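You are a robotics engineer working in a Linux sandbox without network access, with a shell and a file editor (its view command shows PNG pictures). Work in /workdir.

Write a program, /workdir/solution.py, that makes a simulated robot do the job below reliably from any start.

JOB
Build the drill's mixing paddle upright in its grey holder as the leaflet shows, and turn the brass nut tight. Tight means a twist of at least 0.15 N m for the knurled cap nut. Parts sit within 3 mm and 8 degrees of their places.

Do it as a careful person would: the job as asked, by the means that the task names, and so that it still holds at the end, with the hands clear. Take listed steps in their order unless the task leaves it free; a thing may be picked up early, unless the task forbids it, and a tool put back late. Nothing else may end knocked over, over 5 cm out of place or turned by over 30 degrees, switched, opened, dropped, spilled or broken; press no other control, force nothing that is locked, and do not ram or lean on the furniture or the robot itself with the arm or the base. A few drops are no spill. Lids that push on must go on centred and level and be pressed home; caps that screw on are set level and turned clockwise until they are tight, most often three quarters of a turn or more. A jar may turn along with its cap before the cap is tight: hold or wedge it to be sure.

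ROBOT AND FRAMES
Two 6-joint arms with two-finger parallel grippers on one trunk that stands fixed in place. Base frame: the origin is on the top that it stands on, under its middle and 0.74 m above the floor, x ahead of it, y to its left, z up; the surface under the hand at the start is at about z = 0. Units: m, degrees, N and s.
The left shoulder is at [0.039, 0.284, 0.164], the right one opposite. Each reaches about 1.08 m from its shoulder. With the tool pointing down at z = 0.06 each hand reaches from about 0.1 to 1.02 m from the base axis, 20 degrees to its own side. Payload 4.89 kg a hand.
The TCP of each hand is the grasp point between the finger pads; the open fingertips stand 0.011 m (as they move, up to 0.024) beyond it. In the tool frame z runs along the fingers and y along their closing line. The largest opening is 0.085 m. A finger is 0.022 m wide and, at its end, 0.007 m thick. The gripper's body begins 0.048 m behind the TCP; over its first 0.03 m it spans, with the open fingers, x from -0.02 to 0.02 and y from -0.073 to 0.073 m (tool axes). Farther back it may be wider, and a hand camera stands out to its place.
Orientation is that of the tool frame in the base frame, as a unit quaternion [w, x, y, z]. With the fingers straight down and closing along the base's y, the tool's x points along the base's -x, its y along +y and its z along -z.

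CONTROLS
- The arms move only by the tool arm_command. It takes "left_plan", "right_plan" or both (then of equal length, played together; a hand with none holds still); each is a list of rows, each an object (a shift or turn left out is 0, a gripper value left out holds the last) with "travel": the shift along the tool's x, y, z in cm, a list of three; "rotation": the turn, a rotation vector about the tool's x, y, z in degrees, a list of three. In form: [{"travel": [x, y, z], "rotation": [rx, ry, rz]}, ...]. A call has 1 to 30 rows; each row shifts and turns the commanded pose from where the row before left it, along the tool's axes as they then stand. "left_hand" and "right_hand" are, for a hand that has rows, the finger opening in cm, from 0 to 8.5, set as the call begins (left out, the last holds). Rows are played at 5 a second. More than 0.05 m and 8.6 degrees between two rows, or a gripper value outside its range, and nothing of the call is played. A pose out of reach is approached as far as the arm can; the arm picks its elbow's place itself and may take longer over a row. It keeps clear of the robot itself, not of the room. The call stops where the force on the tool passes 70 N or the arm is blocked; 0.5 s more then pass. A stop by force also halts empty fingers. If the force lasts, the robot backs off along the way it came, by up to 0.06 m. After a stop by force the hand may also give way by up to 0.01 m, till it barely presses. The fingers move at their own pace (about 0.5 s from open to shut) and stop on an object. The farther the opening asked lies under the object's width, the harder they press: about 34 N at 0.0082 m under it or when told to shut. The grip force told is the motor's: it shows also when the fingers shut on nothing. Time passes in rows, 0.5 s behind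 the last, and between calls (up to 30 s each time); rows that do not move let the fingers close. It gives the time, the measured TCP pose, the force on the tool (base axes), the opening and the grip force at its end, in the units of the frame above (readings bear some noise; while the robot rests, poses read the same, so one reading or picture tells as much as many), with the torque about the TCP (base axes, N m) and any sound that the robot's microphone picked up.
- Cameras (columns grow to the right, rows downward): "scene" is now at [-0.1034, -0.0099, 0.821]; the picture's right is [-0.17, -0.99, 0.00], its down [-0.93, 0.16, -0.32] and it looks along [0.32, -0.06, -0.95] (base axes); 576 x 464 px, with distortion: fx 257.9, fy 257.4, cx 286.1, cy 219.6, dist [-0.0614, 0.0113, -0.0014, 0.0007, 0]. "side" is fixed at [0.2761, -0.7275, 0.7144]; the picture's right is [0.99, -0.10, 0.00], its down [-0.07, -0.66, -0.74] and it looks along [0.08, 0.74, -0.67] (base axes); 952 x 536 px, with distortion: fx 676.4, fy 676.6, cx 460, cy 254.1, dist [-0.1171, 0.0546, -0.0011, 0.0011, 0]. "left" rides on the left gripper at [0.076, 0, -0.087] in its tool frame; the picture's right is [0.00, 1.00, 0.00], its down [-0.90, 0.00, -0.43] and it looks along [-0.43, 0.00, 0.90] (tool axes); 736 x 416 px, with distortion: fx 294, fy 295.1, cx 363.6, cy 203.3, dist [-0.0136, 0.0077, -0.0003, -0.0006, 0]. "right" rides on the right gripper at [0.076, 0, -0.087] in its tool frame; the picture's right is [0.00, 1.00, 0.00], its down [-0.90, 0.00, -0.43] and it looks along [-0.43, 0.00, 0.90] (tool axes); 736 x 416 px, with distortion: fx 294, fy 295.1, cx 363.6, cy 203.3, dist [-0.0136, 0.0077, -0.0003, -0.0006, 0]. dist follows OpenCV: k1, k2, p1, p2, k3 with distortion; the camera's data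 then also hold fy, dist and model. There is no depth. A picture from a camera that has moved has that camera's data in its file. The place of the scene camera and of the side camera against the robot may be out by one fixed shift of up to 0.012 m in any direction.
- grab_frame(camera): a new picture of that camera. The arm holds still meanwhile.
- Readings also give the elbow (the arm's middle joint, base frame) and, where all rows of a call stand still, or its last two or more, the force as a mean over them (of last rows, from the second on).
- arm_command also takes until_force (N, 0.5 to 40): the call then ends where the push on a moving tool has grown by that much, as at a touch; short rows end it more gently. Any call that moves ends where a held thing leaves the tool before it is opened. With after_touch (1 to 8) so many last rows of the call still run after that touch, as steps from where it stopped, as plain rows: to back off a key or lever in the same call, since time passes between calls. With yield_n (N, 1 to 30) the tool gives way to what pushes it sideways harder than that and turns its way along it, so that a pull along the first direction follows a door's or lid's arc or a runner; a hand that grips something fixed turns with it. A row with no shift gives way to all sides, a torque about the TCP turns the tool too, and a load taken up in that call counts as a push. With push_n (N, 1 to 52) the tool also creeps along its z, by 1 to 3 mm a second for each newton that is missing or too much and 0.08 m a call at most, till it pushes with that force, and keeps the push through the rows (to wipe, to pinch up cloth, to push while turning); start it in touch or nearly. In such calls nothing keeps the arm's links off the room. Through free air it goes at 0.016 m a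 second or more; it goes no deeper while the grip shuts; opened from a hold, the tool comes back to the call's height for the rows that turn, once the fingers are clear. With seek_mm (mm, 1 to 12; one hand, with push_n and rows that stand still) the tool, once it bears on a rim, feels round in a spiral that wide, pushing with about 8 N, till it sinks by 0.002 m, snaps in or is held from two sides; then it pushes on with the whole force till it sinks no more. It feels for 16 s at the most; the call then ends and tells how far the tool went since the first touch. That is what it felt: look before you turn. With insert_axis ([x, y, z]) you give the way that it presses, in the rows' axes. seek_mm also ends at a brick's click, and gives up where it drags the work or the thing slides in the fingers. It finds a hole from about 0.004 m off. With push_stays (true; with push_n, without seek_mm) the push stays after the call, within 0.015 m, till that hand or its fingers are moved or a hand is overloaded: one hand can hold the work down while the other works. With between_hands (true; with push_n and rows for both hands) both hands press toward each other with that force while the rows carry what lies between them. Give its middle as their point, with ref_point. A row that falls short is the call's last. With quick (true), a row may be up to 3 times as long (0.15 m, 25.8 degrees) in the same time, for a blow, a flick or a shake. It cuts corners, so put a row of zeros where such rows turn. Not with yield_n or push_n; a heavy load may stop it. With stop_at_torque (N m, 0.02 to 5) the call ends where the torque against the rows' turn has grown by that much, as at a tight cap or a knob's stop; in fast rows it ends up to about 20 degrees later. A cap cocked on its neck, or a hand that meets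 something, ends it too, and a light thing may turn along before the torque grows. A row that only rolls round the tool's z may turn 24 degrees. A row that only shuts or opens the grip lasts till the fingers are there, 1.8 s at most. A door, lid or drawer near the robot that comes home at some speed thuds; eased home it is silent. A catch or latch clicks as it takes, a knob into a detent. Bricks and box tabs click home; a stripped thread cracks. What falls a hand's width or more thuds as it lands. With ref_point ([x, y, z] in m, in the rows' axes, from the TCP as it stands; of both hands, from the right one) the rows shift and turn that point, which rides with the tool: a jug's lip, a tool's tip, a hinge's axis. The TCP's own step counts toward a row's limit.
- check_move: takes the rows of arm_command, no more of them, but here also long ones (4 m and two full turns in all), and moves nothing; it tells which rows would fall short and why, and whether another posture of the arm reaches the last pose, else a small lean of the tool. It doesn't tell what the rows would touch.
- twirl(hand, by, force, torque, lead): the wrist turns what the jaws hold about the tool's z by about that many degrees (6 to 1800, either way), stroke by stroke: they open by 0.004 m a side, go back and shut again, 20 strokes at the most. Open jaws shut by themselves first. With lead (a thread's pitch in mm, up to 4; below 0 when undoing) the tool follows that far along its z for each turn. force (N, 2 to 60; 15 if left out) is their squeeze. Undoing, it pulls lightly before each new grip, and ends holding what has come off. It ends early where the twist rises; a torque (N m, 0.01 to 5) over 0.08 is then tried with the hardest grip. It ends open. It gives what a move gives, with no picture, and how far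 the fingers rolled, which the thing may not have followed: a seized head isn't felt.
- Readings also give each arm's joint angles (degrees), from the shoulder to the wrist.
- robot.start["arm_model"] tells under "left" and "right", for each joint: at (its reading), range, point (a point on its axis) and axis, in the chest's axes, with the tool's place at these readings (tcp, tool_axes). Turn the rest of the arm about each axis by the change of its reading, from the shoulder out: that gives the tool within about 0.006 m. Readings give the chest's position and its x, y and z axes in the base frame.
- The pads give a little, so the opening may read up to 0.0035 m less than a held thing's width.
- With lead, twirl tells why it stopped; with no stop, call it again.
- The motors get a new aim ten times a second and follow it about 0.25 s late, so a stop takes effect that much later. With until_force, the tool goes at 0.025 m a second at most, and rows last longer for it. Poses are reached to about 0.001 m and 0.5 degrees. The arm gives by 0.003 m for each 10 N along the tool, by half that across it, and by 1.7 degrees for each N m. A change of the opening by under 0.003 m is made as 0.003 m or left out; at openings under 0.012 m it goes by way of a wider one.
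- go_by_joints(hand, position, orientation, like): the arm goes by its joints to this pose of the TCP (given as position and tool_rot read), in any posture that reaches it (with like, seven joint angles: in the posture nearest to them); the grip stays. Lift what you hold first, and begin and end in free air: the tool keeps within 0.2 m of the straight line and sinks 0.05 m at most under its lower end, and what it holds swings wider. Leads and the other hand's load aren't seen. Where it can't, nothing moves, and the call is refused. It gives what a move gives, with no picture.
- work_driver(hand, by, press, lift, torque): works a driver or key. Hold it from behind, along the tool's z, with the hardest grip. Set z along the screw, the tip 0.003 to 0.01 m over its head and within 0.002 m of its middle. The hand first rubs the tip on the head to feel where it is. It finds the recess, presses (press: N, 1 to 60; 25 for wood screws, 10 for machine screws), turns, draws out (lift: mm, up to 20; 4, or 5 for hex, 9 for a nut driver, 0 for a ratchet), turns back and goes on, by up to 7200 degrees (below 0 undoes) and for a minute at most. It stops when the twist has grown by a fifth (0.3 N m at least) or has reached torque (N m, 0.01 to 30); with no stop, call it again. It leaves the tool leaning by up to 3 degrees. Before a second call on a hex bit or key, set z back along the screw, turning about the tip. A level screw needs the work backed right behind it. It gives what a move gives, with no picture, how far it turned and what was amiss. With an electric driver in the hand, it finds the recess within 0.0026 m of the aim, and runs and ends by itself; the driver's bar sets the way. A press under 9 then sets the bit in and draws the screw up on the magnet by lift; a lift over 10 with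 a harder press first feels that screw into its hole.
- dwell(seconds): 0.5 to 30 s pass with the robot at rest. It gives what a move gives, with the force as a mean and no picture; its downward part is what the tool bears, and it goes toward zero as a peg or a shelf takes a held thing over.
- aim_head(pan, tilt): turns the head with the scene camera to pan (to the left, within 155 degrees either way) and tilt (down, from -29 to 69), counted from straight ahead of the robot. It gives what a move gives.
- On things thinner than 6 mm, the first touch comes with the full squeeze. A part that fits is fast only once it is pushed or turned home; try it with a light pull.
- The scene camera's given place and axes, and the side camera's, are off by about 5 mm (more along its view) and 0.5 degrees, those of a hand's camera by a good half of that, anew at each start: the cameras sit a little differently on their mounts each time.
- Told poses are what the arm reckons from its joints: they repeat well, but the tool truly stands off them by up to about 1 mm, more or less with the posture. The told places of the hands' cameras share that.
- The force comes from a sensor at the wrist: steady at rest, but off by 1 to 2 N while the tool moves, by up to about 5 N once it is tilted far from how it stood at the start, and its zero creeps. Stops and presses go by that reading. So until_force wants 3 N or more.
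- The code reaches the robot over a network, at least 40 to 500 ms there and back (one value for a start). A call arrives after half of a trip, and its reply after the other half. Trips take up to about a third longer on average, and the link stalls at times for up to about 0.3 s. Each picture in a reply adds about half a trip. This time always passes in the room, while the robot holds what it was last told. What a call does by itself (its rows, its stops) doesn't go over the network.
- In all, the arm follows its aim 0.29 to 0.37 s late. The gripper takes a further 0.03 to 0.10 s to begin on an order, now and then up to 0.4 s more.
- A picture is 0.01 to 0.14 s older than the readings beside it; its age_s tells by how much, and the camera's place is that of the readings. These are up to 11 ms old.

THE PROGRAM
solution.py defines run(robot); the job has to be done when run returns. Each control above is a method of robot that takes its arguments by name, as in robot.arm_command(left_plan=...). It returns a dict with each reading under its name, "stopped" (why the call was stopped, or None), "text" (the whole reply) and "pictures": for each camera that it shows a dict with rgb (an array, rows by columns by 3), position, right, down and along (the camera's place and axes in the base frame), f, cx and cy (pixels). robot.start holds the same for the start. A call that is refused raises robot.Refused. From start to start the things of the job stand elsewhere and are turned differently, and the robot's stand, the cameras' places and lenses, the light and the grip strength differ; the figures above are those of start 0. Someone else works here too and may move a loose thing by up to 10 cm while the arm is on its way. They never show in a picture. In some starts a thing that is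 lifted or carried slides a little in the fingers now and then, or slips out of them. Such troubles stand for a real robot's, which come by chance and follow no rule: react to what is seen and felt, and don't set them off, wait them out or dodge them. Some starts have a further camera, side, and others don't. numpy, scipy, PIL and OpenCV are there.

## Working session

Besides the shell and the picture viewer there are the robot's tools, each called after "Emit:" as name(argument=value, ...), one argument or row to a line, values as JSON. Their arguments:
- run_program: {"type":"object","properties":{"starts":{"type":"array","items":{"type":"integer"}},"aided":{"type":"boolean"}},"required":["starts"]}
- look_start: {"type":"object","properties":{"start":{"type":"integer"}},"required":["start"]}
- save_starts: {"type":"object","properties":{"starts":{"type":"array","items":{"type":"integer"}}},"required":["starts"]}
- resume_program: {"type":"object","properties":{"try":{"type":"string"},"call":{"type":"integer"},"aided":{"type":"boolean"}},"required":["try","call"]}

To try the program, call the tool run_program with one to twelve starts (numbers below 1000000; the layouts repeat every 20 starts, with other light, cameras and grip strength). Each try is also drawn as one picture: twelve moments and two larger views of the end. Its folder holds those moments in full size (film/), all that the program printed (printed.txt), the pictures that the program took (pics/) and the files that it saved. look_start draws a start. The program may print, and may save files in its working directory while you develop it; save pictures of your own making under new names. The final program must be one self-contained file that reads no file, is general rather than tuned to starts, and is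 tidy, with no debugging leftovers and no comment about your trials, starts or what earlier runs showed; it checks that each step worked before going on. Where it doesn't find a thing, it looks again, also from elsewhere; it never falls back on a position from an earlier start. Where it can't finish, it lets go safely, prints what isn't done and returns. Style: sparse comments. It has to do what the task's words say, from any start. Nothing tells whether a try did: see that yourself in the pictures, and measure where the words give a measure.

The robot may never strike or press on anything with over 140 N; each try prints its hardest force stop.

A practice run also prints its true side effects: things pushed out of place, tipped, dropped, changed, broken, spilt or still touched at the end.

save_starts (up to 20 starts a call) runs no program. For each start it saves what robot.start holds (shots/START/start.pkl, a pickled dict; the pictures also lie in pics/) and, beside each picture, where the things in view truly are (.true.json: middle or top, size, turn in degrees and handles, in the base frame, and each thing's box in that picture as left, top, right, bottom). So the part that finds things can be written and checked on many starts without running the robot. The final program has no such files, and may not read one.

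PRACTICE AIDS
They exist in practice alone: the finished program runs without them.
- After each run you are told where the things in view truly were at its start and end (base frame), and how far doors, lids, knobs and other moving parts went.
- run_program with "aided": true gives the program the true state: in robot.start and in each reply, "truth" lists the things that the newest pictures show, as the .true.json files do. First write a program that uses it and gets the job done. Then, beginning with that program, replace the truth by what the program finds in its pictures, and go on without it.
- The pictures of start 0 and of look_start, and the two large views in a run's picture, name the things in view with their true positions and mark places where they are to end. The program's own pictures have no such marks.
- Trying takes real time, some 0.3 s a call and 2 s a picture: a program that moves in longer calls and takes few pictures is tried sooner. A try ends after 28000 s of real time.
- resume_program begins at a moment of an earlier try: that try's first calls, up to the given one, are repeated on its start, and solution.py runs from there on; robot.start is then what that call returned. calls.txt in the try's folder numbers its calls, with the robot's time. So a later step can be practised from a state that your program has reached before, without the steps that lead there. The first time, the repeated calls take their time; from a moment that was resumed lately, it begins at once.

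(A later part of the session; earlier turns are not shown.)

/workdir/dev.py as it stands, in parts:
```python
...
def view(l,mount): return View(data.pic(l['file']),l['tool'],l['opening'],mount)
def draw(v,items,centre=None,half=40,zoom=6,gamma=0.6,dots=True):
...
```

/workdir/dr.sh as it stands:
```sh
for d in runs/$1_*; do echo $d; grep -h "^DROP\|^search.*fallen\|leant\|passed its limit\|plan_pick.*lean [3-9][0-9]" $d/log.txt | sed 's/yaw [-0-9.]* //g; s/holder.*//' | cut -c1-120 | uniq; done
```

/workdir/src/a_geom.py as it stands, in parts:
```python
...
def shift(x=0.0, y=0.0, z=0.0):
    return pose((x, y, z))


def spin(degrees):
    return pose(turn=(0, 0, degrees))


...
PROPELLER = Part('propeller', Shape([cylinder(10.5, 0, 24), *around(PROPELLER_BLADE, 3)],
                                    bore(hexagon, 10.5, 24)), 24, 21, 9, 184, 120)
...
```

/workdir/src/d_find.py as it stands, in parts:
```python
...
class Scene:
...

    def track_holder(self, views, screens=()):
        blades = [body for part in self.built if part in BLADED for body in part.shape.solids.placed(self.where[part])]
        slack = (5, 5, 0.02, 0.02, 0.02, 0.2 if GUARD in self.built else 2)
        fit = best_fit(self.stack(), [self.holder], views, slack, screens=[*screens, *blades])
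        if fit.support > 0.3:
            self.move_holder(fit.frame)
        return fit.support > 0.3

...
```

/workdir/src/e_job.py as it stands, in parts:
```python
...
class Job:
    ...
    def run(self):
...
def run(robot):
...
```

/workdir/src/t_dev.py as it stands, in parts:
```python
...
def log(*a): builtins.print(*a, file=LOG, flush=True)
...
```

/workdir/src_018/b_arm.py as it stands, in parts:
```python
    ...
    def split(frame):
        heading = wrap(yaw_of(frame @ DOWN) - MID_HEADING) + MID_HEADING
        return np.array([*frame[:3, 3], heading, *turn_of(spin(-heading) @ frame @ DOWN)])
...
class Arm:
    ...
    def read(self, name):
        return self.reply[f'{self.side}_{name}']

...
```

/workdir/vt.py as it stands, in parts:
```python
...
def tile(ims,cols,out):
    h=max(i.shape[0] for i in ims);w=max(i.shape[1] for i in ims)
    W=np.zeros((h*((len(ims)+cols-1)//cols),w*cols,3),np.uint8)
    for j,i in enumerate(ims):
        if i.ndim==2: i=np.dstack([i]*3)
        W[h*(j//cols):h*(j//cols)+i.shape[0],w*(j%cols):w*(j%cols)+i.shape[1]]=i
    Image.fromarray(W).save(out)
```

Emit:
run_program(
  starts=[3,4,12,9,13],
  aided=true,
)

```text
start 3: the program ran to its end; ended at 465 s after 360 calls; force stops 0; side effects: none; picture: runs/024_start3/film.png
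truly, at the start (base frame, m): paddle holder middle [0.195, -0.188, 0.019], turned -91.0 degrees; paddle shaft middle [0.225, -0.03, 0.114], turned -90.0 degrees; splash guard middle [0.249, 0.231, 0.017], turned -178.0 degrees; long spacer middle [0.23, 0.045, 0.031], turned -90.0 degrees; six-blade turbine middle [0.109, 0.276, 0.012], turned -175.0 degrees; short spacer middle [0.162, -0.022, 0.018], turned 179.0 degrees; three-blade propeller middle [0.105, 0.077, 0.02], turned -70.0 degrees; knurled cap nut middle [0.079, -0.106, 0.009], turned 99.0 degrees; paddle leaflet middle [0.458, 0.088, 0.133], turned -97.0 degrees
truly, at the end (base frame, m): paddle holder middle [0.195, -0.188, 0.019], turned -91.0 degrees; paddle shaft middle [0.194, -0.188, 0.111], turned -91.0 degrees; splash guard middle [0.195, -0.187, 0.084], turned -174.0 degrees; long spacer middle [0.194, -0.187, 0.118], turned -115.0 degrees; six-blade turbine middle [0.194, -0.188, 0.152], turned 150.0 degrees; short spacer middle [0.099, -0.093, 0.009], turned -170.0 degrees; three-blade propeller middle [0.105, 0.077, 0.02], turned -70.0 degrees; knurled cap nut middle [0.079, -0.106, 0.009], turned 99.0 degrees; paddle parts board middle [0.17, 0.075, 0.02], turned -90.0 degrees; paddle leaflet middle [0.458, 0.088, 0.133], turned -97.0 degrees
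long spacer: forced drop; trying again
short spacer: forced drop; trying again
short spacer: the short spacer cannot be reached; trying again
short spacer: the short spacer cannot be reached; trying again
short spacer: the short spacer cannot be reached; trying again
short spacer: the short spacer cannot be reached; trying again
short spacer: the short spacer cannot be reached; trying again
Stopped: the short spacer cannot be reached. Not done: short spacer, propeller, cap nut, tightening the nut

start 4: the program ran to its end; ended at 971 s after 666 calls; force stops 0; side effects: none; picture: runs/024_start4/film.png
truly, at the start (base frame, m): paddle holder middle [0.179, -0.195, 0.019], turned -72.0 degrees; paddle shaft middle [0.225, -0.03, 0.114], turned -90.0 degrees; splash guard middle [0.203, 0.212, 0.019], turned 146.0 degrees; long spacer middle [0.23, 0.045, 0.031], turned -90.0 degrees; six-blade turbine middle [0.041, 0.177, 0.012], turned -147.0 degrees; short spacer middle [0.105, 0.015, 0.018], turned -174.0 degrees; three-blade propeller middle [0.177, 0.086, 0.02], turned 104.0 degrees; knurled cap nut middle [0.171, 0.002, 0.017], turned 100.0 degrees; paddle leaflet middle [0.456, 0.052, 0.133], turned -102.0 degrees
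truly, at the end (base frame, m): paddle holder middle [0.179, -0.195, 0.019], turned -72.0 degrees; paddle shaft middle [0.179, -0.195, 0.111], turned -72.0 degrees; splash guard middle [0.178, -0.195, 0.084], turned 152.0 degrees; long spacer middle [0.178, -0.195, 0.118], turned -85.0 degrees; six-blade turbine middle [0.178, -0.195, 0.152], turned -131.0 degrees; short spacer middle [0.178, -0.195, 0.174], turned -158.0 degrees; three-blade propeller middle [0.181, -0.193, 0.196], turned 49.0 degrees; knurled cap nut middle [0.184, -0.358, 0.013], turned 171.0 degrees; paddle leaflet middle [0.456, 0.052, 0.133], turned -102.0 degrees; paddle parts board middle [0.171, 0.075, 0.02], turned -90.0 degrees
short spacer: forced drop; trying again
propeller: forced drop; trying again
cap nut: forced drop; trying again
cap nut: the fingers did not get round the cap nut; trying again
cap nut: the cap nut cannot be reached; trying again
cap nut: the cap nut cannot be reached; trying again
cap nut: the fingers missed the cap nut; trying again
cap nut: the cap nut cannot be reached; trying again
Stopped: the cap nut cannot be reached. Not done: cap nut, tightening the nut

start 12: the program ran to its end; ended at 599 s after 443 calls; force stops 0; side effects: none; picture: runs/024_start12/film.png
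truly, at the start (base frame, m): paddle holder middle [0.208, -0.154, 0.019], turned -117.0 degrees; paddle shaft middle [0.225, -0.03, 0.114], turned -90.0 degrees; splash guard middle [0.236, 0.173, 0.019], turned -120.0 degrees; long spacer middle [0.223, 0.018, 0.031], turned 85.0 degrees; six-blade turbine middle [0.098, 0.198, 0.02], turned 93.0 degrees; short spacer middle [0.123, -0.148, 0.01], turned -6.0 degrees; three-blade propeller middle [0.105, 0.077, 0.02], turned -70.0 degrees; knurled cap nut middle [0.103, 0.019, 0.017], turned 26.0 degrees; paddle leaflet middle [0.455, 0.053, 0.133], turned -79.0 degrees
truly, at the end (base frame, m): paddle holder middle [0.208, -0.154, 0.019], turned -117.0 degrees; paddle shaft middle [0.208, -0.154, 0.111], turned -117.0 degrees; splash guard middle [0.208, -0.154, 0.084], turned -111.0 degrees; long spacer middle [0.208, -0.154, 0.118], turned 39.0 degrees; six-blade turbine middle [0.208, -0.154, 0.152], turned 64.0 degrees; short spacer middle [0.207, -0.154, 0.174], turned 124.0 degrees; three-blade propeller middle [0.257, 0.252, 0.012], turned 86.0 degrees; knurled cap nut middle [0.204, 0.069, 0.017], turned 100.0 degrees; paddle parts board middle [0.171, 0.075, 0.02], turned -90.0 degrees; paddle leaflet middle [0.455, 0.053, 0.133], turned -79.0 degrees
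long spacer: forced drop; trying again
short spacer: forced drop; trying again
propeller: forced drop; trying again
cap nut: forced drop; trying again
cap nut: the cap nut cannot be reached; trying again
cap nut: the cap nut cannot be reached; trying again
cap nut: the cap nut cannot be reached; trying again
cap nut: the cap nut cannot be reached; trying again
cap nut: the cap nut cannot be reached; trying again
Stopped: the cap nut cannot be reached. Not done: cap nut, tightening the nut

start 9: the program ran to its end; ended at 392 s after 244 calls; force stops 0; side effects: none; picture: runs/024_start9/film.png
truly, at the start (base frame, m): paddle holder middle [0.141, -0.137, 0.019], turned 42.0 degrees; paddle shaft middle [0.225, 0.02, 0.114], turned -90.0 degrees; splash guard middle [0.211, 0.257, 0.019], turned 15.0 degrees; long spacer middle [0.23, 0.095, 0.031], turned -90.0 degrees; six-blade turbine middle [0.061, 0.275, 0.017], turned 171.0 degrees; short spacer middle [0.159, -0.009, 0.018], turned 131.0 degrees; three-blade propeller middle [0.148, 0.124, 0.02], turned -105.0 degrees; knurled cap nut middle [0.166, 0.04, 0.017], turned -164.0 degrees; paddle leaflet middle [0.412, 0.11, 0.133], turned -91.0 degrees; paddle parts board middle [0.17, 0.125, 0.02], turned -90.0 degrees
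truly, at the end (base frame, m): paddle holder middle [0.141, -0.137, 0.019], turned 42.0 degrees; paddle shaft middle [0.141, -0.137, 0.111], turned -78.0 degrees; splash guard middle [0.141, -0.137, 0.084], turned 12.0 degrees; long spacer middle [0.295, 0.085, 0.009], turned 167.0 degrees; six-blade turbine middle [0.061, 0.274, 0.017], turned 171.0 degrees; short spacer middle [0.159, -0.009, 0.018], turned 131.0 degrees; three-blade propeller middle [0.148, 0.124, 0.02], turned -105.0 degrees; knurled cap nut middle [0.166, 0.04, 0.017], turned -164.0 degrees; paddle leaflet middle [0.412, 0.11, 0.133], turned -91.0 degrees; paddle parts board middle [0.17, 0.125, 0.02], turned -90.0 degrees
long spacer: forced drop; trying again
long spacer: the long spacer cannot be reached; trying again
long spacer: the long spacer cannot be reached; trying again
long spacer: the long spacer cannot be reached; trying again
long spacer: the long spacer cannot be reached; trying again
long spacer: the long spacer cannot be reached; trying again
Stopped: the long spacer cannot be reached. Not done: long spacer, turbine, short spacer, propeller, cap nut, tightening the nut

start 13: the program ran to its end; ended at 569 s after 401 calls; force stops 0; side effects: none; picture: runs/024_start13/film.png
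truly, at the start (base frame, m): paddle holder middle [0.161, -0.178, 0.019], turned -9.0 degrees; paddle shaft middle [0.225, -0.03, 0.114], turned -90.0 degrees; splash guard middle [0.165, 0.178, 0.019], turned -90.0 degrees; long spacer middle [0.243, 0.012, 0.031], turned 133.0 degrees; six-blade turbine middle [0.054, 0.257, 0.012], turned -166.0 degrees; short spacer middle [0.165, 0.045, 0.018], turned -90.0 degrees; three-blade propeller middle [0.105, 0.077, 0.02], turned -70.0 degrees; knurled cap nut middle [0.155, -0.024, 0.017], turned -81.0 degrees; paddle leaflet middle [0.41, 0.053, 0.133], turned -88.0 degrees
truly, at the end (base frame, m): paddle holder middle [0.161, -0.178, 0.019], turned -9.0 degrees; paddle shaft middle [0.161, -0.178, 0.111], turned -69.0 degrees; splash guard middle [0.162, -0.179, 0.084], turned -97.0 degrees; long spacer middle [0.162, -0.178, 0.118], turned 113.0 degrees; six-blade turbine middle [0.161, -0.178, 0.152], turned 171.0 degrees; short spacer middle [0.162, -0.178, 0.174], turned 127.0 degrees; three-blade propeller middle [0.138, 0.025, 0.02], turned -86.0 degrees; knurled cap nut middle [0.161, -0.178, 0.224], turned -70.0 degrees; paddle parts board middle [0.17, 0.075, 0.02], turned -90.0 degrees; paddle leaflet middle [0.41, 0.053, 0.133], turned -88.0 degrees
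short spacer: forced drop; trying again
short spacer: it has to be stood up and taken from above; trying again
short spacer: the short spacer cannot be reached; trying again
short spacer: it has to be stood up and taken from above; trying again
short spacer: the short spacer cannot be reached; trying again
short spacer: it has to be stood up and taken from above; trying again
propeller: forced drop; trying again
cap nut: forced drop; trying again
The paddle is built and its nut is tight.
```

```bash
cd /workdir; sh dr.sh 024
```

```text
runs/024_start12
DROP long spacer from c [214.4   2.2 275.1] tilt 0.2 
search long spacer fallen True c [216.7   1.8  30.5] tilt 0.0 | true c [216.   2.  31.] tilt 0
DROP short spacer from c [ 163.4 -102.6  279.4] tilt 0.3 
search short spacer fallen True c [ 164.  -109.1   10. ] tilt 0.0 | true c [ 164. -109.   10.] tilt 0
DROP propeller from c [188.8  -0.8 273.3] tilt 0.3 
DROP cap nut from c [177.5 -28.8 280.2] tilt 0.0 
search cap nut fallen True c [204.4  68.4  17. ] tilt 177.9 | true c [204.  69.  17.] tilt 180
search cap nut fallen True c [204.4  68.5  17. ] tilt 179.4 | true c [204.  69.  17.] tilt 180
search cap nut fallen True c [204.3  68.4  17. ] tilt 177.9 | true c [204.  69.  17.] tilt 180
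search cap nut fallen True c [204.3  68.3  17.7] tilt 178.0 | true c [204.  69.  17.] tilt 180
search cap nut fallen True c [204.4  68.5  16.8] tilt 178.3 | true c [204.  69.  17.] tilt 180
search cap nut fallen True c [204.3  68.3  17.3] tilt 178.6 | true c [204.  69.  17.] tilt 180
runs/024_start13
DROP short spacer from c [155.7 -39.1 281.3] tilt 0.3 
search short spacer fallen True c [ 171.1 -118.9    9.5] tilt 93.8 | true c [ 171. -118.    9.] tilt 90
plan_pick == short spacer lean 84 z 12.0
plan_pick == short spacer lean 88 z 16.8
search short spacer fallen True c [172.  242.7   8.1] tilt 83.9 | true c [173. 241.   9.] tilt 90
plan_pick == short spacer lean 72 z 22.7
plan_pick == short spacer lean 94 z 8.7
plan_pick == short spacer lean 88 z 16.8
search short spacer fallen True c [173.1 243.9   8.9] tilt 89.9 | true c [173. 242.   9.] tilt 90
plan_pick == short spacer lean 80 z 19.9
DROP propeller from c [137.8  29.4 272.7] tilt 0.3 
DROP cap nut from c [158.3 -21.7 281.4] tilt 0.1 
search cap nut fallen True c [160.4 -32.4  17. ] tilt 0.0 | true c [161. -33.  17.] tilt 0
runs/024_start3
DROP long spacer from c [216.6   9.8 275.5] tilt 0.2 
search long spacer fallen True c [215.9   5.8  30.5] tilt 0.0 | true c [216.   6.  31.] tilt 0
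DROP short spacer from c [194.7 -72.1 279.3] tilt 0.1 
search short spacer fallen True c [ 99.2 -92.1  10.5] tilt 97.9 | true c [ 99. -93.   9.] tilt 90
search short spacer fallen True c [ 98.3 -92.   10.5] tilt 99.5 | true c [ 99. -93.   9.] tilt 90
search short spacer fallen True c [ 99.1 -92.   10.9] tilt 99.2 | true c [ 99. -93.   9.] tilt 90
search short spacer fallen True c [ 98.5 -92.   10.9] tilt 98.8 | true c [ 99. -93.   9.] tilt 90
search short spacer fallen True c [ 98.9 -92.1  10.5] tilt 82.0 | true c [ 99. -93.   9.] tilt 90
search short spacer fallen True c [ 98.2 -93.5   9.7] tilt 88.6 | true c [ 99. -93.   9.] tilt 90
runs/024_start4
DROP short spacer from c [133.6 -19.  278.8] tilt 0.2 
search short spacer fallen True c [137.4 -25.6  18. ] tilt 0.0 | true c [138. -26.  18.] tilt 0
DROP propeller from c [240.3 -86.6 273.3] tilt 0.0 
search propeller fallen True c [244.1 -90.6  12. ] tilt 0.0 | true c [245. -88.  12.] tilt 0
DROP cap nut from c [162.6 -52.6 279.6] tilt 0.3 
search cap nut fallen True c [ 192.8 -355.5   12.9] tilt 96.4 | true c [ 194. -350.   13.] tilt 90
search cap nut fallen True c [ 192.9 -355.5   12.8] tilt 96.5 | true c [ 194. -350.   13.] tilt 90
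search cap nut fallen True c [ 193.  -355.6   12.7] tilt 97.8 | true c [ 194. -350.   13.] tilt 90
plan_pick == cap nut lean 40 z 28.1
search cap nut fallen True c [ 192.8 -355.8   12.8] tilt 95.9 | true c [ 194. -350.   13.] tilt 90
search cap nut fallen True c [ 192.9 -355.8   12.5] tilt 97.0 | true c [ 194. -350.   13.] tilt 90
plan_pick == cap nut lean 32 z 28.8
search cap nut fallen True c [ 192.9 -355.4   13.1] tilt 98.0 | true c [ 194. -350.   13.] tilt 90
plan_pick == cap nut lean 40 z 28.1
search cap nut fallen True c [ 192.8 -355.3   13.2] tilt 97.0 | true c [ 194. -350.   13.] tilt 90
search cap nut fallen True c [ 192.9 -355.3   13.2] tilt 97.5 | true c [ 194. -350.   13.] tilt 90
search cap nut fallen True c [ 192.7 -355.9   12.8] tilt 94.6 | true c [ 194. -350.   13.] tilt 90
search cap nut fallen True c [ 192.8 -356.    12.6] tilt 94.4 | true c [ 194. -350.   13.] tilt 90
search cap nut fallen True c [ 193.  -355.8   12.9] tilt 97.1 | true c [ 194. -350.   13.] tilt 90
plan_pick == cap nut lean 40 z 28.1
search cap nut fallen True c [ 184.5 -363.    13.5] tilt 91.8 | true c [ 184. -358.   13.] tilt 90
search cap nut fallen True c [ 184.4 -363.1   13.4] tilt 93.2 | true c [ 184. -358.   13.] tilt 90
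runs/024_start9
DROP long spacer from c [206.   61.8 275.8] tilt 0.2 
search long spacer fallen True c [295.4  84.4  10. ] tilt 90.6 | true c [295.  85.   9.] tilt 90
search long spacer fallen True c [294.2  84.7   9.6] tilt 92.1 | true c [295.  85.   9.] tilt 90
search long spacer fallen True c [294.9  84.3  10. ] tilt 91.2 | true c [295.  85.   9.] tilt 90
search long spacer fallen True c [295.9  84.5   9. ] tilt 91.8 | true c [295.  85.   9.] tilt 90
search long spacer fallen True c [295.5  84.6   9.9] tilt 89.0 | true c [295.  85.   9.] tilt 90
search long spacer fallen True c [295.3  84.3   9.7] tilt 91.7 | true c [295.  85.   9.] tilt 90
```

```bash
cd /workdir && grep -A9 "^DROP propeller" runs/024_start13/log.txt | cut -c1-170; grep -A40 "^DROP cap nut" runs/024_start12/log.txt | grep -v "^   #.* t[0-9]\|look" | cut -c1-250 | head -12; cat > t30.py <<'EOF'
from dev import *
import re,glob,sys
from t25 import tours
ims=[]
for d in ('runs/024_start13','runs/024_start12'):
    L=data.run(d); txt=open(d+'/log.txt').read(); seg=txt[txt.index('DROP propeller'):]
    n=int(re.findall(r'look (\d+)',seg[:seg.index('track_holder')])[-1]); l=L[n]; h=l['T']['paddle holder'] if 'paddle holder' in l['T'] else None
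    m=re.findall(r'fit_built propeller c \[(.*?)\] yaw (\S+)',seg)[0]; c=np.array([float(x) for x in m[0].split()])/1000
    f=shift(*c)@spin(float(m[1]))@shift(z=-0.012); ims.append(draw(view(l,l['mount']),[(PROPELLER.shape,f)],c,half=80,zoom=3))
tile(ims,2,'v/a.png')
EOF
python3 t30.py
```

```text
DROP propeller from c [137.8  29.4 272.7] yaw 35.8 tilt 0.3 holder [ 161.2 -178.4]
PRINT propeller: forced drop; trying again
   #328 t484   [138.1  29.1 300.8] tilt 0.4 yaw 35.7 F [0.1, 1.6, 0.2] M [-0.19, 0.05, 0.01] op 0.0 
   #330 t486   [ 120.6 -207.5  274.5] tilt 0.4 yaw 35.7 F [-0.2, 1.3, 0.4] M [-0.16, 0.01, 0.01] op 0.0 
   #331 look 69
fit_built propeller c [ 161.2 -178.4  194.3] yaw -16.2 tilt 0.0 | true c [138.  25.  20.] yaw -86.0 tilt 0
track_holder True [ 161.3 -178.1    0. ] tilt 0.0 yaw -9.0 | [0.161, -0.178, 0.019]
plan_pick == cap nut lean 8 z 27.8
   #333 t489  {'right_hand': 4.2} [160.1 -18.2 299.9] tilt 7.7 yaw 43.5 F [0.4, 1.1, 1.2] M [-0.14, 0.09, 0.0] op 0.042 
   #334 look 70
DROP cap nut from c [177.5 -28.8 280.2] yaw 1.9 tilt 0.0 holder [ 208.  -154.6]
PRINT cap nut: forced drop; trying again
fit_built cap nut False | true c [204.  69.  17.] yaw 100.0 tilt 180
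fit_built cap nut False | true c [204.  69.  17.] yaw 100.0 tilt 180
search cap nut fallen True c [204.4  68.4  17. ] yaw -83.4 tilt 177.9 | true c [204.  69.  17.] yaw 100.0 tilt 180
plan_pick == cap nut lean 178 z -8.5
track cap nut True c [202.9  68.9   5.2] yaw -66.4 tilt 175.2 | true c [204.  69.  17.] yaw 100.0 tilt 180
plan_pick FAILED the cap nut cannot be reached
PRINT cap nut: the cap nut cannot be reached; trying again
fit_built cap nut False | true c [204.  69.  17.] yaw 100.0 tilt 180
fit_built cap nut False | true c [204.  69.  17.] yaw 100.0 tilt 180
```

View /workdir/v/a.png

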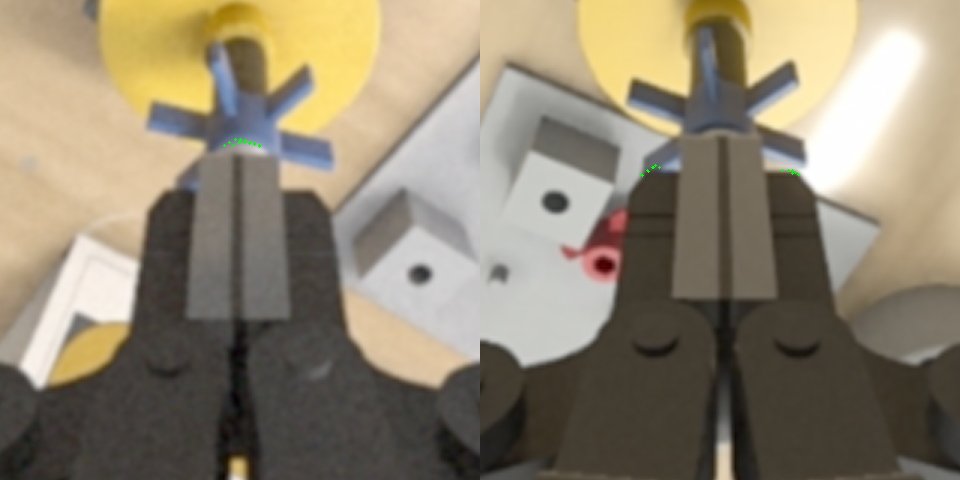

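```bash
cd /workdir && wc -l src/* && cat mk.sh && cat src/a_geom.py
```

```text
  222 src/a_geom.py
  137 src/b_arm.py
  145 src/c_fit.py
  332 src/d_find.py
  503 src/e_job.py
  131 src/t_aided.py
   57 src/t_dev.py
   18 src/t_drop.py
   18 src/t_rain.py
    4 src/t_shaft.py
    5 src/t_six.py
 1572 total
#!/bin/bash
cd /workdir; cat src/a_geom.py src/b_arm.py src/c_fit.py src/d_find.py src/e_job.py "$@" > solution.py; python3 -m py_compile solution.py && wc -l solution.py
"""Builds the mixing paddle in its holder with the right arm and its hand camera."""
import heapq
from contextlib import suppress
from itertools import chain, islice, product

import cv2
import numpy as np
from scipy.spatial import ConvexHull
from scipy.spatial.transform import Rotation

MM = 0.001
UP = np.array([0.0, 0.0, 1.0])


class Failure(Exception):
    pass


# ---------------------------------------------------------------- poses (4 x 4, m, degrees)

def pose(position=(0, 0, 0), turn=(0, 0, 0)):
    out = np.eye(4)
    out[:3, :3] = cv2.Rodrigues(np.radians(np.array(turn, float)))[0]
    out[:3, 3] = position
    return out


def shift(x=0.0, y=0.0, z=0.0):
    return pose((x, y, z))


def spin(degrees):
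    return pose(turn=(0, 0, degrees))


def pitch(degrees):
    return pose(turn=(0, degrees, 0))


DOWN = pitch(180)
inv = np.linalg.inv
norm = np.linalg.norm


def apply(frame, points):
    return points @ frame[:3, :3].T + frame[:3, 3]


def turn_of(frame):
    return Rotation.from_matrix(frame[:3, :3]).as_rotvec(degrees=True)


def yaw_of(frame):
    return np.degrees(np.arctan2(frame[1, 0] - frame[0, 1], frame[0, 0] + frame[1, 1]))


def tilt_of(frame):
    return np.degrees(np.arccos(np.clip(frame[2, 2], -1, 1)))


def slant_of(tool):
    return tilt_of(tool @ DOWN)


def is_lying(frame):
    return 55 < tilt_of(frame) < 135


def wrap(degrees, period=360):
    return (degrees + period / 2) % period - period / 2


def at_height(frame, z):
    return shift(z=z - frame[2, 3]) @ frame


def differ(one, two, distance, angle):
    change = inv(one) @ two
    return norm(change[:3, 3]) > distance or norm(turn_of(change)) > angle


def upright(frame, z):
    return pose((frame[0, 3], frame[1, 3], z), (0, 0, yaw_of(frame)))


# ---------------------------------------------------------------- shapes (given in mm)

def ring(radius, z, sides=32):
    angles = (np.arange(sides) + 0.5) * 2 * np.pi / sides
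    return np.stack([radius * np.cos(angles), radius * np.sin(angles), np.full(sides, z)], 1)


def hexagon(across_flats, z):
    return ring(across_flats / np.sqrt(3), z, 6)


def cylinder(radius, low, high, sides=32):
    return np.vstack([ring(radius, low, sides), ring(radius, high, sides)])


def box(xs, ys, zs):
    return np.array([(x, y, z) for x in xs for y in ys for z in zs], float)


def planes_of(corners):
    return np.unique(ConvexHull(corners).equations.round(7), axis=0)


def spread(a, b, spacing):
    count = max(1, round(norm(b - a) / spacing))
    return a + (b - a) * ((np.arange(count) + 0.5) / count)[:, None]


class Solids:
    """Convex bodies, each given by its planes."""

    def __init__(self, bodies):
        self.bodies = list(bodies)
        self.planes = np.vstack(self.bodies)
        self.starts = np.cumsum([0] + [len(body) for body in self.bodies[:-1]])

    def placed(self, frame):
        back = inv(frame)
        return [body @ back for body in self.bodies]

    def distance(self, points):
        heights = points @ self.planes[:, :3].T + self.planes[:, 3]
        return np.maximum.reduceat(heights, self.starts, 1).min(1)

    def tops(self, points):
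        """The heights at which plumb lines through the points meet a body, or else the table."""
        rates = self.planes[:, 2] + 1e-12
        cross = -(points[:, :2] @ self.planes[:, :2].T + self.planes[:, 3]) / rates
        top = np.minimum.reduceat(np.where(rates > 0, cross, 1), self.starts, 1)
        bottom = np.maximum.reduceat(np.where(rates < 0, cross, 0), self.starts, 1)
        return np.where(top > bottom, top, 0).max(1).round(4)

    def hide(self, points, eye):
        heights = points @ self.planes[:, :3].T + self.planes[:, 3] + 0.15 * MM
        rates = (eye - points) @ self.planes[:, :3].T + 1e-12
        cross = -heights / rates
        enter = np.maximum.reduceat(np.where(rates < 0, cross, 0), self.starts, 1)
        leave = np.minimum.reduceat(np.where(rates > 0, cross, 1), self.starts, 1)
        return (leave > np.maximum(enter, 0)).any(1)


class Shape:
    """Convex bodies plus the mouths of bores, sampled along every edge that can show in a picture."""

    def __init__(self, bodies, mouths=(), spacing=1.5):
        self.corners = [np.array(body) * MM for body in bodies]
        self.solids = Solids(planes_of(corners) for corners in self.corners)
        edges = []
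        for corners in self.corners:
            hull = ConvexHull(corners)
            for face, others in enumerate(hull.neighbors):
                for k, other in enumerate(others):
                    one, two = hull.equations[[face, other], :3]
                    if face < other and one @ two < 0.9999:
                        edges.append((*corners[np.delete(hull.simplices[face], k)], one, two, one @ two < 0.85))
        for mouth, facing in mouths:
            for a, b in zip(mouth * MM, np.roll(mouth, 1, 0) * MM):
                edges.append((a, b, UP * facing, UP * facing, True))
        rows = [(*point, *(b - a) / norm(b - a), *one, *two, sharp)
                for a, b, one, two, sharp in edges for point in spread(a, b, spacing * MM)]
        self.points, self.tangents, self.one, self.two, sharp = np.split(np.array(rows), [3, 6, 9, 12], 1)
        self.sharp = sharp[:, 0] > 0

    def hulls(self, frame):
        return [apply(frame, corners) for corners in self.corners]

    def edges(self, eye):
        """The edge points and their tangents that an eye, given in the shape's frame, sees."""
        sight = eye - self.points
        one, two = (sight * self.one).sum(1) > 0, (sight * self.two).sum(1) > 0
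        seen = np.flatnonzero((one != two) | (one & self.sharp))
        seen = seen[~self.solids.hide(self.points[seen], eye)]
        return self.points[seen], self.tangents[seen]


def around(body, count):
    return [apply(spin(360 * k / count), body) for k in range(count)]


def bore(outline, size, height):
    return [(outline(size, height), 1), (outline(size, 0), -1)]


class Part:
    """The shape's first body is the hub, gripped over bite from its top; seat is its foot's height when built in."""

    def __init__(self, name, shape, height, hub, bite, seat, period=None):
        self.name, self.shape, self.period = name, shape, period
        self.height, self.hub, self.bite, self.seat = height * MM, hub * MM, bite * MM, seat * MM
        self.radius = norm(np.vstack(shape.corners)[:, :2], axis=1).max()


PROPELLER_BLADE = apply(pose((0, 0, 7), (33, 0, 0)), np.vstack(
    [box((radius,), (-half, half), (-0.9, 0.9)) for radius, half in ((9, 4.8), (19.4, 8.7), (23.1, 3.8))]))
SHAFT = Part('shaft', Shape([np.vstack([hexagon(10, 0), hexagon(10, 200)]), cylinder(11, 52, 68),
                             cylinder(2.5, 200, 213, 16)], spacing=2.5), 213, 10, 54, 5, 60)
GUARD = Part('splash guard', Shape([cylinder(12, 2.5, 22), cylinder(50, 0, 2.5, 96)], bore(ring, 6.15, 22)),
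             22, 24, 16, 73)
LONG_SPACER = Part('long spacer', Shape([cylinder(9, 0, 45)], bore(ring, 6.15, 45)), 45, 18, 22, 95)
TURBINE = Part('turbine', Shape([cylinder(10.5, 0, 24), *around(box((9, 27), (-1.2, 1.2), (0, 13)), 6)],
                                bore(hexagon, 10.5, 24)), 24, 21, 9, 140, 60)
SHORT_SPACER = Part('short spacer', Shape([cylinder(9, 0, 20)], bore(ring, 6.15, 20)), 20, 18, 15, 164)
PROPELLER = Part('propeller', Shape([cylinder(10.5, 0, 24), *around(PROPELLER_BLADE, 3)],
                                    bore(hexagon, 10.5, 24)), 24, 21, 9, 184, 120)
NUT = Part('cap nut', Shape([np.vstack([cylinder(12.75, 0, 12.4), ring(7.7, 18)])]), 18, 26, 15, 209)
PARTS = [SHAFT, GUARD, LONG_SPACER, TURBINE, SHORT_SPACER, PROPELLER, NUT]
SPACERS, BLADED = (LONG_SPACER, SHORT_SPACER), (TURBINE, PROPELLER)

HOLDER = Shape([box((-50, 50), (-40, 40), (0, 37))], [(hexagon(10.8, 37), 1)], 2.5)
PLATE = Shape([box((-100, 100), (-140, 140), (0, 8))], spacing=4)
STAND = Shape([box((35, 75), (-125, -85), (8, 40))])
PEGS = Shape([cylinder(3.5, 8, 20, 16) + (x, -30, 0) for x in (60, -5)])
BOARD = Shape([body / MM for shape in (PLATE, STAND, PEGS) for body in shape.corners], spacing=4)
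IN_STAND = pose((0.055, -0.105, 0.008), (0, 0, 90))
LEAFLET = Shape([np.vstack([box((0, 193), (-210, 210), (0,)), box((135,), (-210, 210), (265,))])], spacing=6)
HOLDER_TOP, SHAFT_TOP = 37 * MM, SHAFT.seat + SHAFT.height
```

```bash
cd /workdir && cat src/b_arm.py src/c_fit.py
```

```text
# ---------------------------------------------------------------- the robot

RIGHT_BASE, LEFT_BASE = np.array([0.06, -0.42, 0.164]), np.array([0.06, 0.42, 0.164])
ROBOT = Shape([cylinder(48, 0, 90, 16), box((-110, 75), (-27, 27), (88, 112)),
               np.vstack([ring(22, 110, 8), ring(22, 800, 8) - (160, 0, 0)]),
               cylinder(82, 0, 250, 16) + (60, 420, 0), cylinder(82, 0, 250, 16) + (60, -420, 0)], spacing=100)
FINGERTIP, PALM = 23.5 * MM, 46 * MM
MID_HEADING = 50
TRAVEL_Z, CEILING = 0.30, 0.34


def filled(xs, ys, zs, spacing):
    axes = [np.linspace(*ends, 2 + int((ends[1] - ends[0]) / spacing)) for ends in (xs, ys, zs)]
    return box(*axes) * MM


def hand_boxes(opening):
    """The gripper and its camera in the tool frame, as (x, y, z) ranges in mm."""
    half = opening / 2 / MM
    finger = [((-11.5, 11.5), (half, half + 8), (8, 23.5)), ((-14, 14), (half, half + 18), (-15, 8)),
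              ((-20, 20), (half, min(half + 38, 73)), (-40, -15)), ((-20, 20), (0, 73), (-85, -40))]
    other = [(xs, (-ys[1], -ys[0]), zs) for xs, ys, zs in finger]
    return finger + other + [((-62, 100), (-20, 20), (-120, -75)), ((-40, 40), (-42, 42), (-190, -80))]


def hand_points(opening):
    return np.vstack([filled(*ranges, 6 if ranges[2][0] > -20 else 16) for ranges in hand_boxes(opening)])


def right_arm_links(tool):
    """Balls (centres, radii) along the right arm for a tool pose, or None if the posture is awkward."""
    along = tool[:3, 2]
    wrist = tool[:3, 3] - 0.242 * along
    out = wrist - RIGHT_BASE
    if np.hypot(*out[:2]) < 0.2:
        return None
    swing = np.arctan2(out[1], out[0]) - np.arcsin(0.134 / np.hypot(*out[:2]))
    ahead, side = np.array([np.cos(swing), np.sin(swing), 0]), np.array([-np.sin(swing), np.cos(swing), 0])
    back = np.cross(side, along)
    if norm(back) < 0.4:
        return None
    back /= norm(back)
    middle = wrist + 0.1 * back
    first = middle - 0.127 * side
    reach, rise = (first - RIGHT_BASE) @ ahead, first[2] - RIGHT_BASE[2]
    bend = np.arccos(np.clip((reach ** 2 + rise ** 2 - 0.425 ** 2 - 0.392 ** 2) / (2 * 0.425 * 0.392), -1, 1))
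    roll = np.arctan2(-tool[:3, 1] @ back, tool[:3, 0] @ back)
    if not 15 < np.degrees(bend) < 160 or abs(np.degrees(roll)) > 160:
        return None
    lift = np.arctan2(rise, reach) + np.arctan2(0.392 * np.sin(bend), 0.425 + 0.392 * np.cos(bend))
    elbow = RIGHT_BASE + 0.425 * (np.cos(lift) * ahead + np.sin(lift) * UP)
    links = [(wrist + 0.07 * along, wrist - 0.02 * along, 0.05), (wrist, middle + 0.02 * back, 0.05),
             (middle, first, 0.055), (first + 0.055 * (first - elbow), elbow, 0.064)]
    balls = np.array([(*centre, radius) for a, b, radius in links for centre in spread(a, b, 0.02)])
    return balls[:, :3], balls[:, 3]


def between(a, b, step, turn):
    """Poses from a to b; the heading never passes the far side, where the wrist's range ends."""
    def split(frame):
        heading = wrap(yaw_of(frame @ DOWN) - MID_HEADING) + MID_HEADING
        return np.array([*frame[:3, 3], heading, *turn_of(spin(-heading) @ frame @ DOWN)])
    start, change = split(a), split(b) - split(a)
    count = max(1, int(np.ceil(max(norm(change[:3]) / step, (abs(change[3]) + norm(change[4:])) / turn))))
    states = [start + change * (k + 1) / count for k in range(count)]
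    return [shift(*state[:3]) @ spin(state[3]) @ pose(turn=state[4:]) @ DOWN for state in states]


class Arm:
    def __init__(self, robot, side):
        self.robot, self.side, self.reply = robot, side, robot.start
        self.aim, self.aim_known = self.tool, False

    def read(self, name):
        return self.reply[f'{self.side}_{name}']

    @property
    def tool(self):
        w, x, y, z = self.read('tool_rot')
        return pose(self.read('position'), Rotation.from_quat([x, y, z, w]).as_rotvec(degrees=True))

    def rows(self, goals, step, turn):
        frames = [self.aim]
        for goal in goals:
            frames += between(frames[-1], goal, step, turn)
        steps = [inv(a) @ b for a, b in zip(frames, frames[1:])]
        return [{'travel': (s[:3, 3] * 100).tolist(), 'rotation': turn_of(s).tolist()} for s in steps]

    def reaches(self, *goals):
        try:
            reply = self.robot.check_move(**{f'{self.side}_plan': self.rows(goals, 0.3, 60)})
        except self.robot.Refused:
            return False
        return 'every row is in reach' in reply['text']

    def move(self, *goals, step=0.045, turn=8, opening=None, **options):
        """Goes through the goals; tells whether it ran without a stop."""
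        rows = self.rows(goals, step, turn)
        if opening is not None:
            options[f'{self.side}_hand'] = opening * 100
        for first in range(0, len(rows), 30):
            self.reply = self.robot.arm_command(**{f'{self.side}_plan': rows[first:first + 30]}, **options)
            if self.reply['stopped']:
                break
        free = not (self.reply['stopped'] or 'push_n' in options)
        arrived = free and self.aim_known and not differ(goals[-1], self.tool, 1.2 * MM, 0.8)
        self.aim, self.aim_known = goals[-1] if arrived else self.tool, free
        return not self.reply['stopped']

    def go(self, *goals, **options):
        if not self.move(*goals, **options) or differ(goals[-1], self.tool, 8 * MM, 4):
            raise Failure(f'the {self.side} arm was held up: {self.reply["stopped"] or "out of reach"}')

    def settle(self, goal):
        self.go(goal)
        for _ in range(2):
            if differ(goal, self.tool, 0.7 * MM, 0.5):
                self.aim = self.tool
                self.go(goal)

    def fingers(self, opening):
        self.move(self.aim, self.aim, opening=opening)

    @property
    def laden(self):
        return self.read('opening') > 2 * MM

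    def holds(self, part):
        return -3.5 * MM < self.read('opening') - part.hub < 2.5 * MM

    def weigh(self):
        return -self.robot.dwell(seconds=1.0)[f'{self.side}_wrist_force'][2]

    def twirl(self, **options):
        self.reply = self.robot.twirl(hand=self.side, **options)
        self.aim, self.aim_known = self.tool, False
        return self.reply['text']
# ---------------------------------------------------------------- fitting shapes to pictures

def sample(image, pixels):
    """Bilinear look-up at an array of pixels; zero outside the picture."""
    flat = pixels.reshape(-1, 2).astype(np.float32)
    padded = np.resize(flat, (len(flat) // 1024 + 1, 1024, 2))
    values = cv2.remap(image, padded, None, cv2.INTER_LINEAR).reshape(-1, *image.shape[2:])
    return values[:len(flat)].reshape(*pixels.shape[:-1], *image.shape[2:])


class View:
    """One picture of the hand camera. The mount is the camera's offset from its told place."""

    def __init__(self, picture, tool, opening, mount):
        self.told = np.eye(4)
        self.told[:3] = np.array([picture[key] for key in ('right', 'down', 'along', 'position')]).T
        self.focal = np.array([picture['f'], picture.get('fy', picture['f'])])
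        self.centre = np.array([picture['cx'], picture['cy']])
        self.distortion = picture.get('dist', [0] * 5)
        self.tool, self.mount = tool, mount
        self.rgb = cv2.GaussianBlur(np.asarray(picture['rgb'], np.float32), (0, 0), 0.7)
        self.slopes = [cv2.Sobel(self.rgb, cv2.CV_32F, *order, scale=1 / 8) for order in ((1, 0), (0, 1))]
        self.level = cv2.GaussianBlur(self.rgb.mean(2), (0, 0), 3) + 20
        logs = np.log(self.rgb + 8)
        self.tint = np.dstack([logs[..., 0] - logs[..., 1], logs[..., 2] - logs[..., 1], logs.mean(2)])
        hand = [apply(tool, box(*ranges) * MM) for ranges in hand_boxes(opening)[:8]]
        self.hand, self.clear = [box_planes(corners) for corners in hand], 1 - self.cover(hand)

    @property
    def camera(self):
        return self.told @ self.mount

    def project(self, points):
        local = apply(inv(self.camera), points)
        depth = np.maximum(local[..., 2], 0.01)
        x, y = np.clip(local[..., 0] / depth, -3, 3), np.clip(local[..., 1] / depth, -3, 3)
        k1, k2, p1, p2, k3 = self.distortion
        r = x * x + y * y
        radial = 1 + r * (k1 + r * (k2 + r * k3))
        return self.centre + self.focal * np.stack([x * radial + 2 * p1 * x * y + p2 * (r + 2 * x * x),
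                                                    y * radial + p1 * (r + 2 * y * y) + 2 * p2 * x * y], -1)

    def inside(self, pixels, border=3):
        return ((pixels > border) & (pixels < np.array(self.rgb.shape[1::-1]) - 1 - border)).all(-1)

    def cover(self, bodies):
        mask = np.zeros(self.rgb.shape[:2], np.float32)
        for corners in bodies:
            cv2.fillConvexPoly(mask, cv2.convexHull(self.project(corners).round().astype(np.int32)), 1)
        return mask

    def outline(self, shape, frame, screens=()):
        """Visible edge points of a placed shape: places, pixels and the edges' normals in the picture."""
        eye = self.camera[:3, 3]
        points, tangents = shape.edges(apply(inv(frame), eye))
        points, tangents = apply(frame, points), tangents @ frame[:3, :3].T
        pixels = self.project(points)
        along = self.project(points + tangents * MM) - pixels
        length = norm(along, axis=1)
        scale = self.focal[0] * MM / norm(points - eye, axis=1)
        keep = self.inside(pixels) & (length > 0.15 * scale)
        keep[keep] = ~Solids([*self.hand, *screens]).hide(points[keep], eye)
        return points[keep], pixels[keep], (along[keep] / length[keep, None])[:, ::-1] * (1, -1)

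    def contrast(self, pixels, normals):
        across = sum(sample(self.slopes[k], pixels) * normals[..., k, None] for k in range(2))
        lengthwise = sum(sample(self.slopes[k], pixels) * normals[..., 1 - k, None] * (1 - 2 * k) for k in range(2))
        return np.maximum(norm(across, axis=-1) - 0.7 * norm(lengthwise, axis=-1), 0)

    def nearest_edges(self, pixels, normals, reach):
        """For each point the offset along its normal to the best edge, and that edge's weight."""
        offsets = np.arange(-reach - 0.5, reach + 0.51, 0.5)
        profile = self.contrast(pixels[:, None] + offsets[:, None] * normals[:, None], normals[:, None])
        profile /= sample(self.level, pixels)[:, None]
        before, here, after = profile[:, :-2], profile[:, 1:-1], profile[:, 2:]
        weight = np.where((here >= before) & (here > after), here ** 2 / (here ** 2 + EDGE_LEVEL ** 2), 0)
        best = (weight * np.exp(-(offsets[1:-1] / reach) ** 2)).argmax(1)
        before, here, after, weight = (a[np.arange(len(best)), best] for a in (before, here, after, weight))
        return offsets[best + 1] + 0.25 * (before - after) / np.minimum(before - 2 * here + after, -1e-9), weight


def box_planes(corners):
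    sides = corners[[4, 2, 1]] - corners[0]
    sides /= norm(sides, axis=1)[:, None]
    return np.vstack([np.c_[sides, -sides @ corners[7]], np.c_[-sides, sides @ corners[0]]])


EDGE_LEVEL = 0.04
ON_TABLE = (20, 20, 0.02, 0.02, 0.02, 10)
LOOSE = (10, 10, 10, 15, 15, 15)


class Fit:
    """A shape whose pose is being fitted; slack gives the mm and degrees it may move about the pivot's axes."""

    def __init__(self, shape, frame, slack, pivot=None, screens=()):
        self.shape, self.screens = shape, screens
        self.pivot = frame if pivot is None else pivot
        self.local = inv(self.pivot) @ frame
        self.slack = np.array(slack) * np.repeat([MM, np.pi / 180], 3)
        self.change = np.zeros(6)
        self.support = 0.0

    @property
    def frame(self):
        return self.pivot @ pose(self.change[:3], np.degrees(self.change[3:])) @ self.local


def refine(fits, views, reaches=(4, 3, 2, 2, 1.5, 1.5), mount=None):
    """Pulls the shapes' edges onto those in the views; a mount that is given is fitted along, in place."""
    for reach in reaches:
        unknown = 6 * len(fits) + 6
        slopes, gaps, weights = [np.zeros((0, unknown))], [[]], [[]]
        for k, fit in enumerate(fits):
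            agree = []
            for view in views:
                points, pixels, normals = view.outline(fit.shape, fit.frame, fit.screens)
                if not len(points):
                    continue
                gap, weight = view.nearest_edges(pixels, normals, reach)
                seen = apply(inv(view.camera), points)
                push = normals * view.focal / seen[:, 2:]
                push = np.c_[push, -(push * seen[:, :2]).sum(1) / seen[:, 2]]
                own = push @ (inv(view.camera) @ fit.pivot)[:3, :3]
                slope = np.zeros((len(points), unknown))
                slope[:, 6 * k:6 * k + 6] = np.c_[own, np.cross(apply(inv(fit.pivot), points) - fit.change[:3], own)]
                if mount is not None:
                    slope[:, -6:] = -np.c_[push, np.cross(seen, push)]
                slopes.append(slope), gaps.append(gap), weights.append(weight)
                agree.extend(weight * np.exp(-gap ** 2))
            fit.support = np.sum(agree) / (len(agree) + 10)
        slopes, gaps, weights = np.vstack(slopes), np.concatenate(gaps), np.concatenate(weights)
        offset = np.zeros(6) if mount is None else np.r_[mount[:3, 3], np.radians(turn_of(mount))]
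        state = np.concatenate([fit.change for fit in fits] + [offset])
        stiffness = np.concatenate([fit.slack for fit in fits] + [[4 * MM] * 3 + [0.01] * 3]) ** -2.0
        step = np.zeros(unknown)
        for width in np.geomspace(reach, reach / 3.5, 4):
            trusted = slopes.T * weights / (1 + ((gaps - slopes @ step) / width) ** 2) ** 2
            step = np.linalg.solve(trusted @ slopes + np.diag(stiffness), trusted @ gaps - stiffness * state)
        for k, fit in enumerate(fits):
            fit.change = fit.change + step[6 * k:6 * k + 6]
        if mount is not None:
            mount[:] = mount @ pose(step[-6:-3], np.degrees(step[-3:]))
    return fits[0]
```

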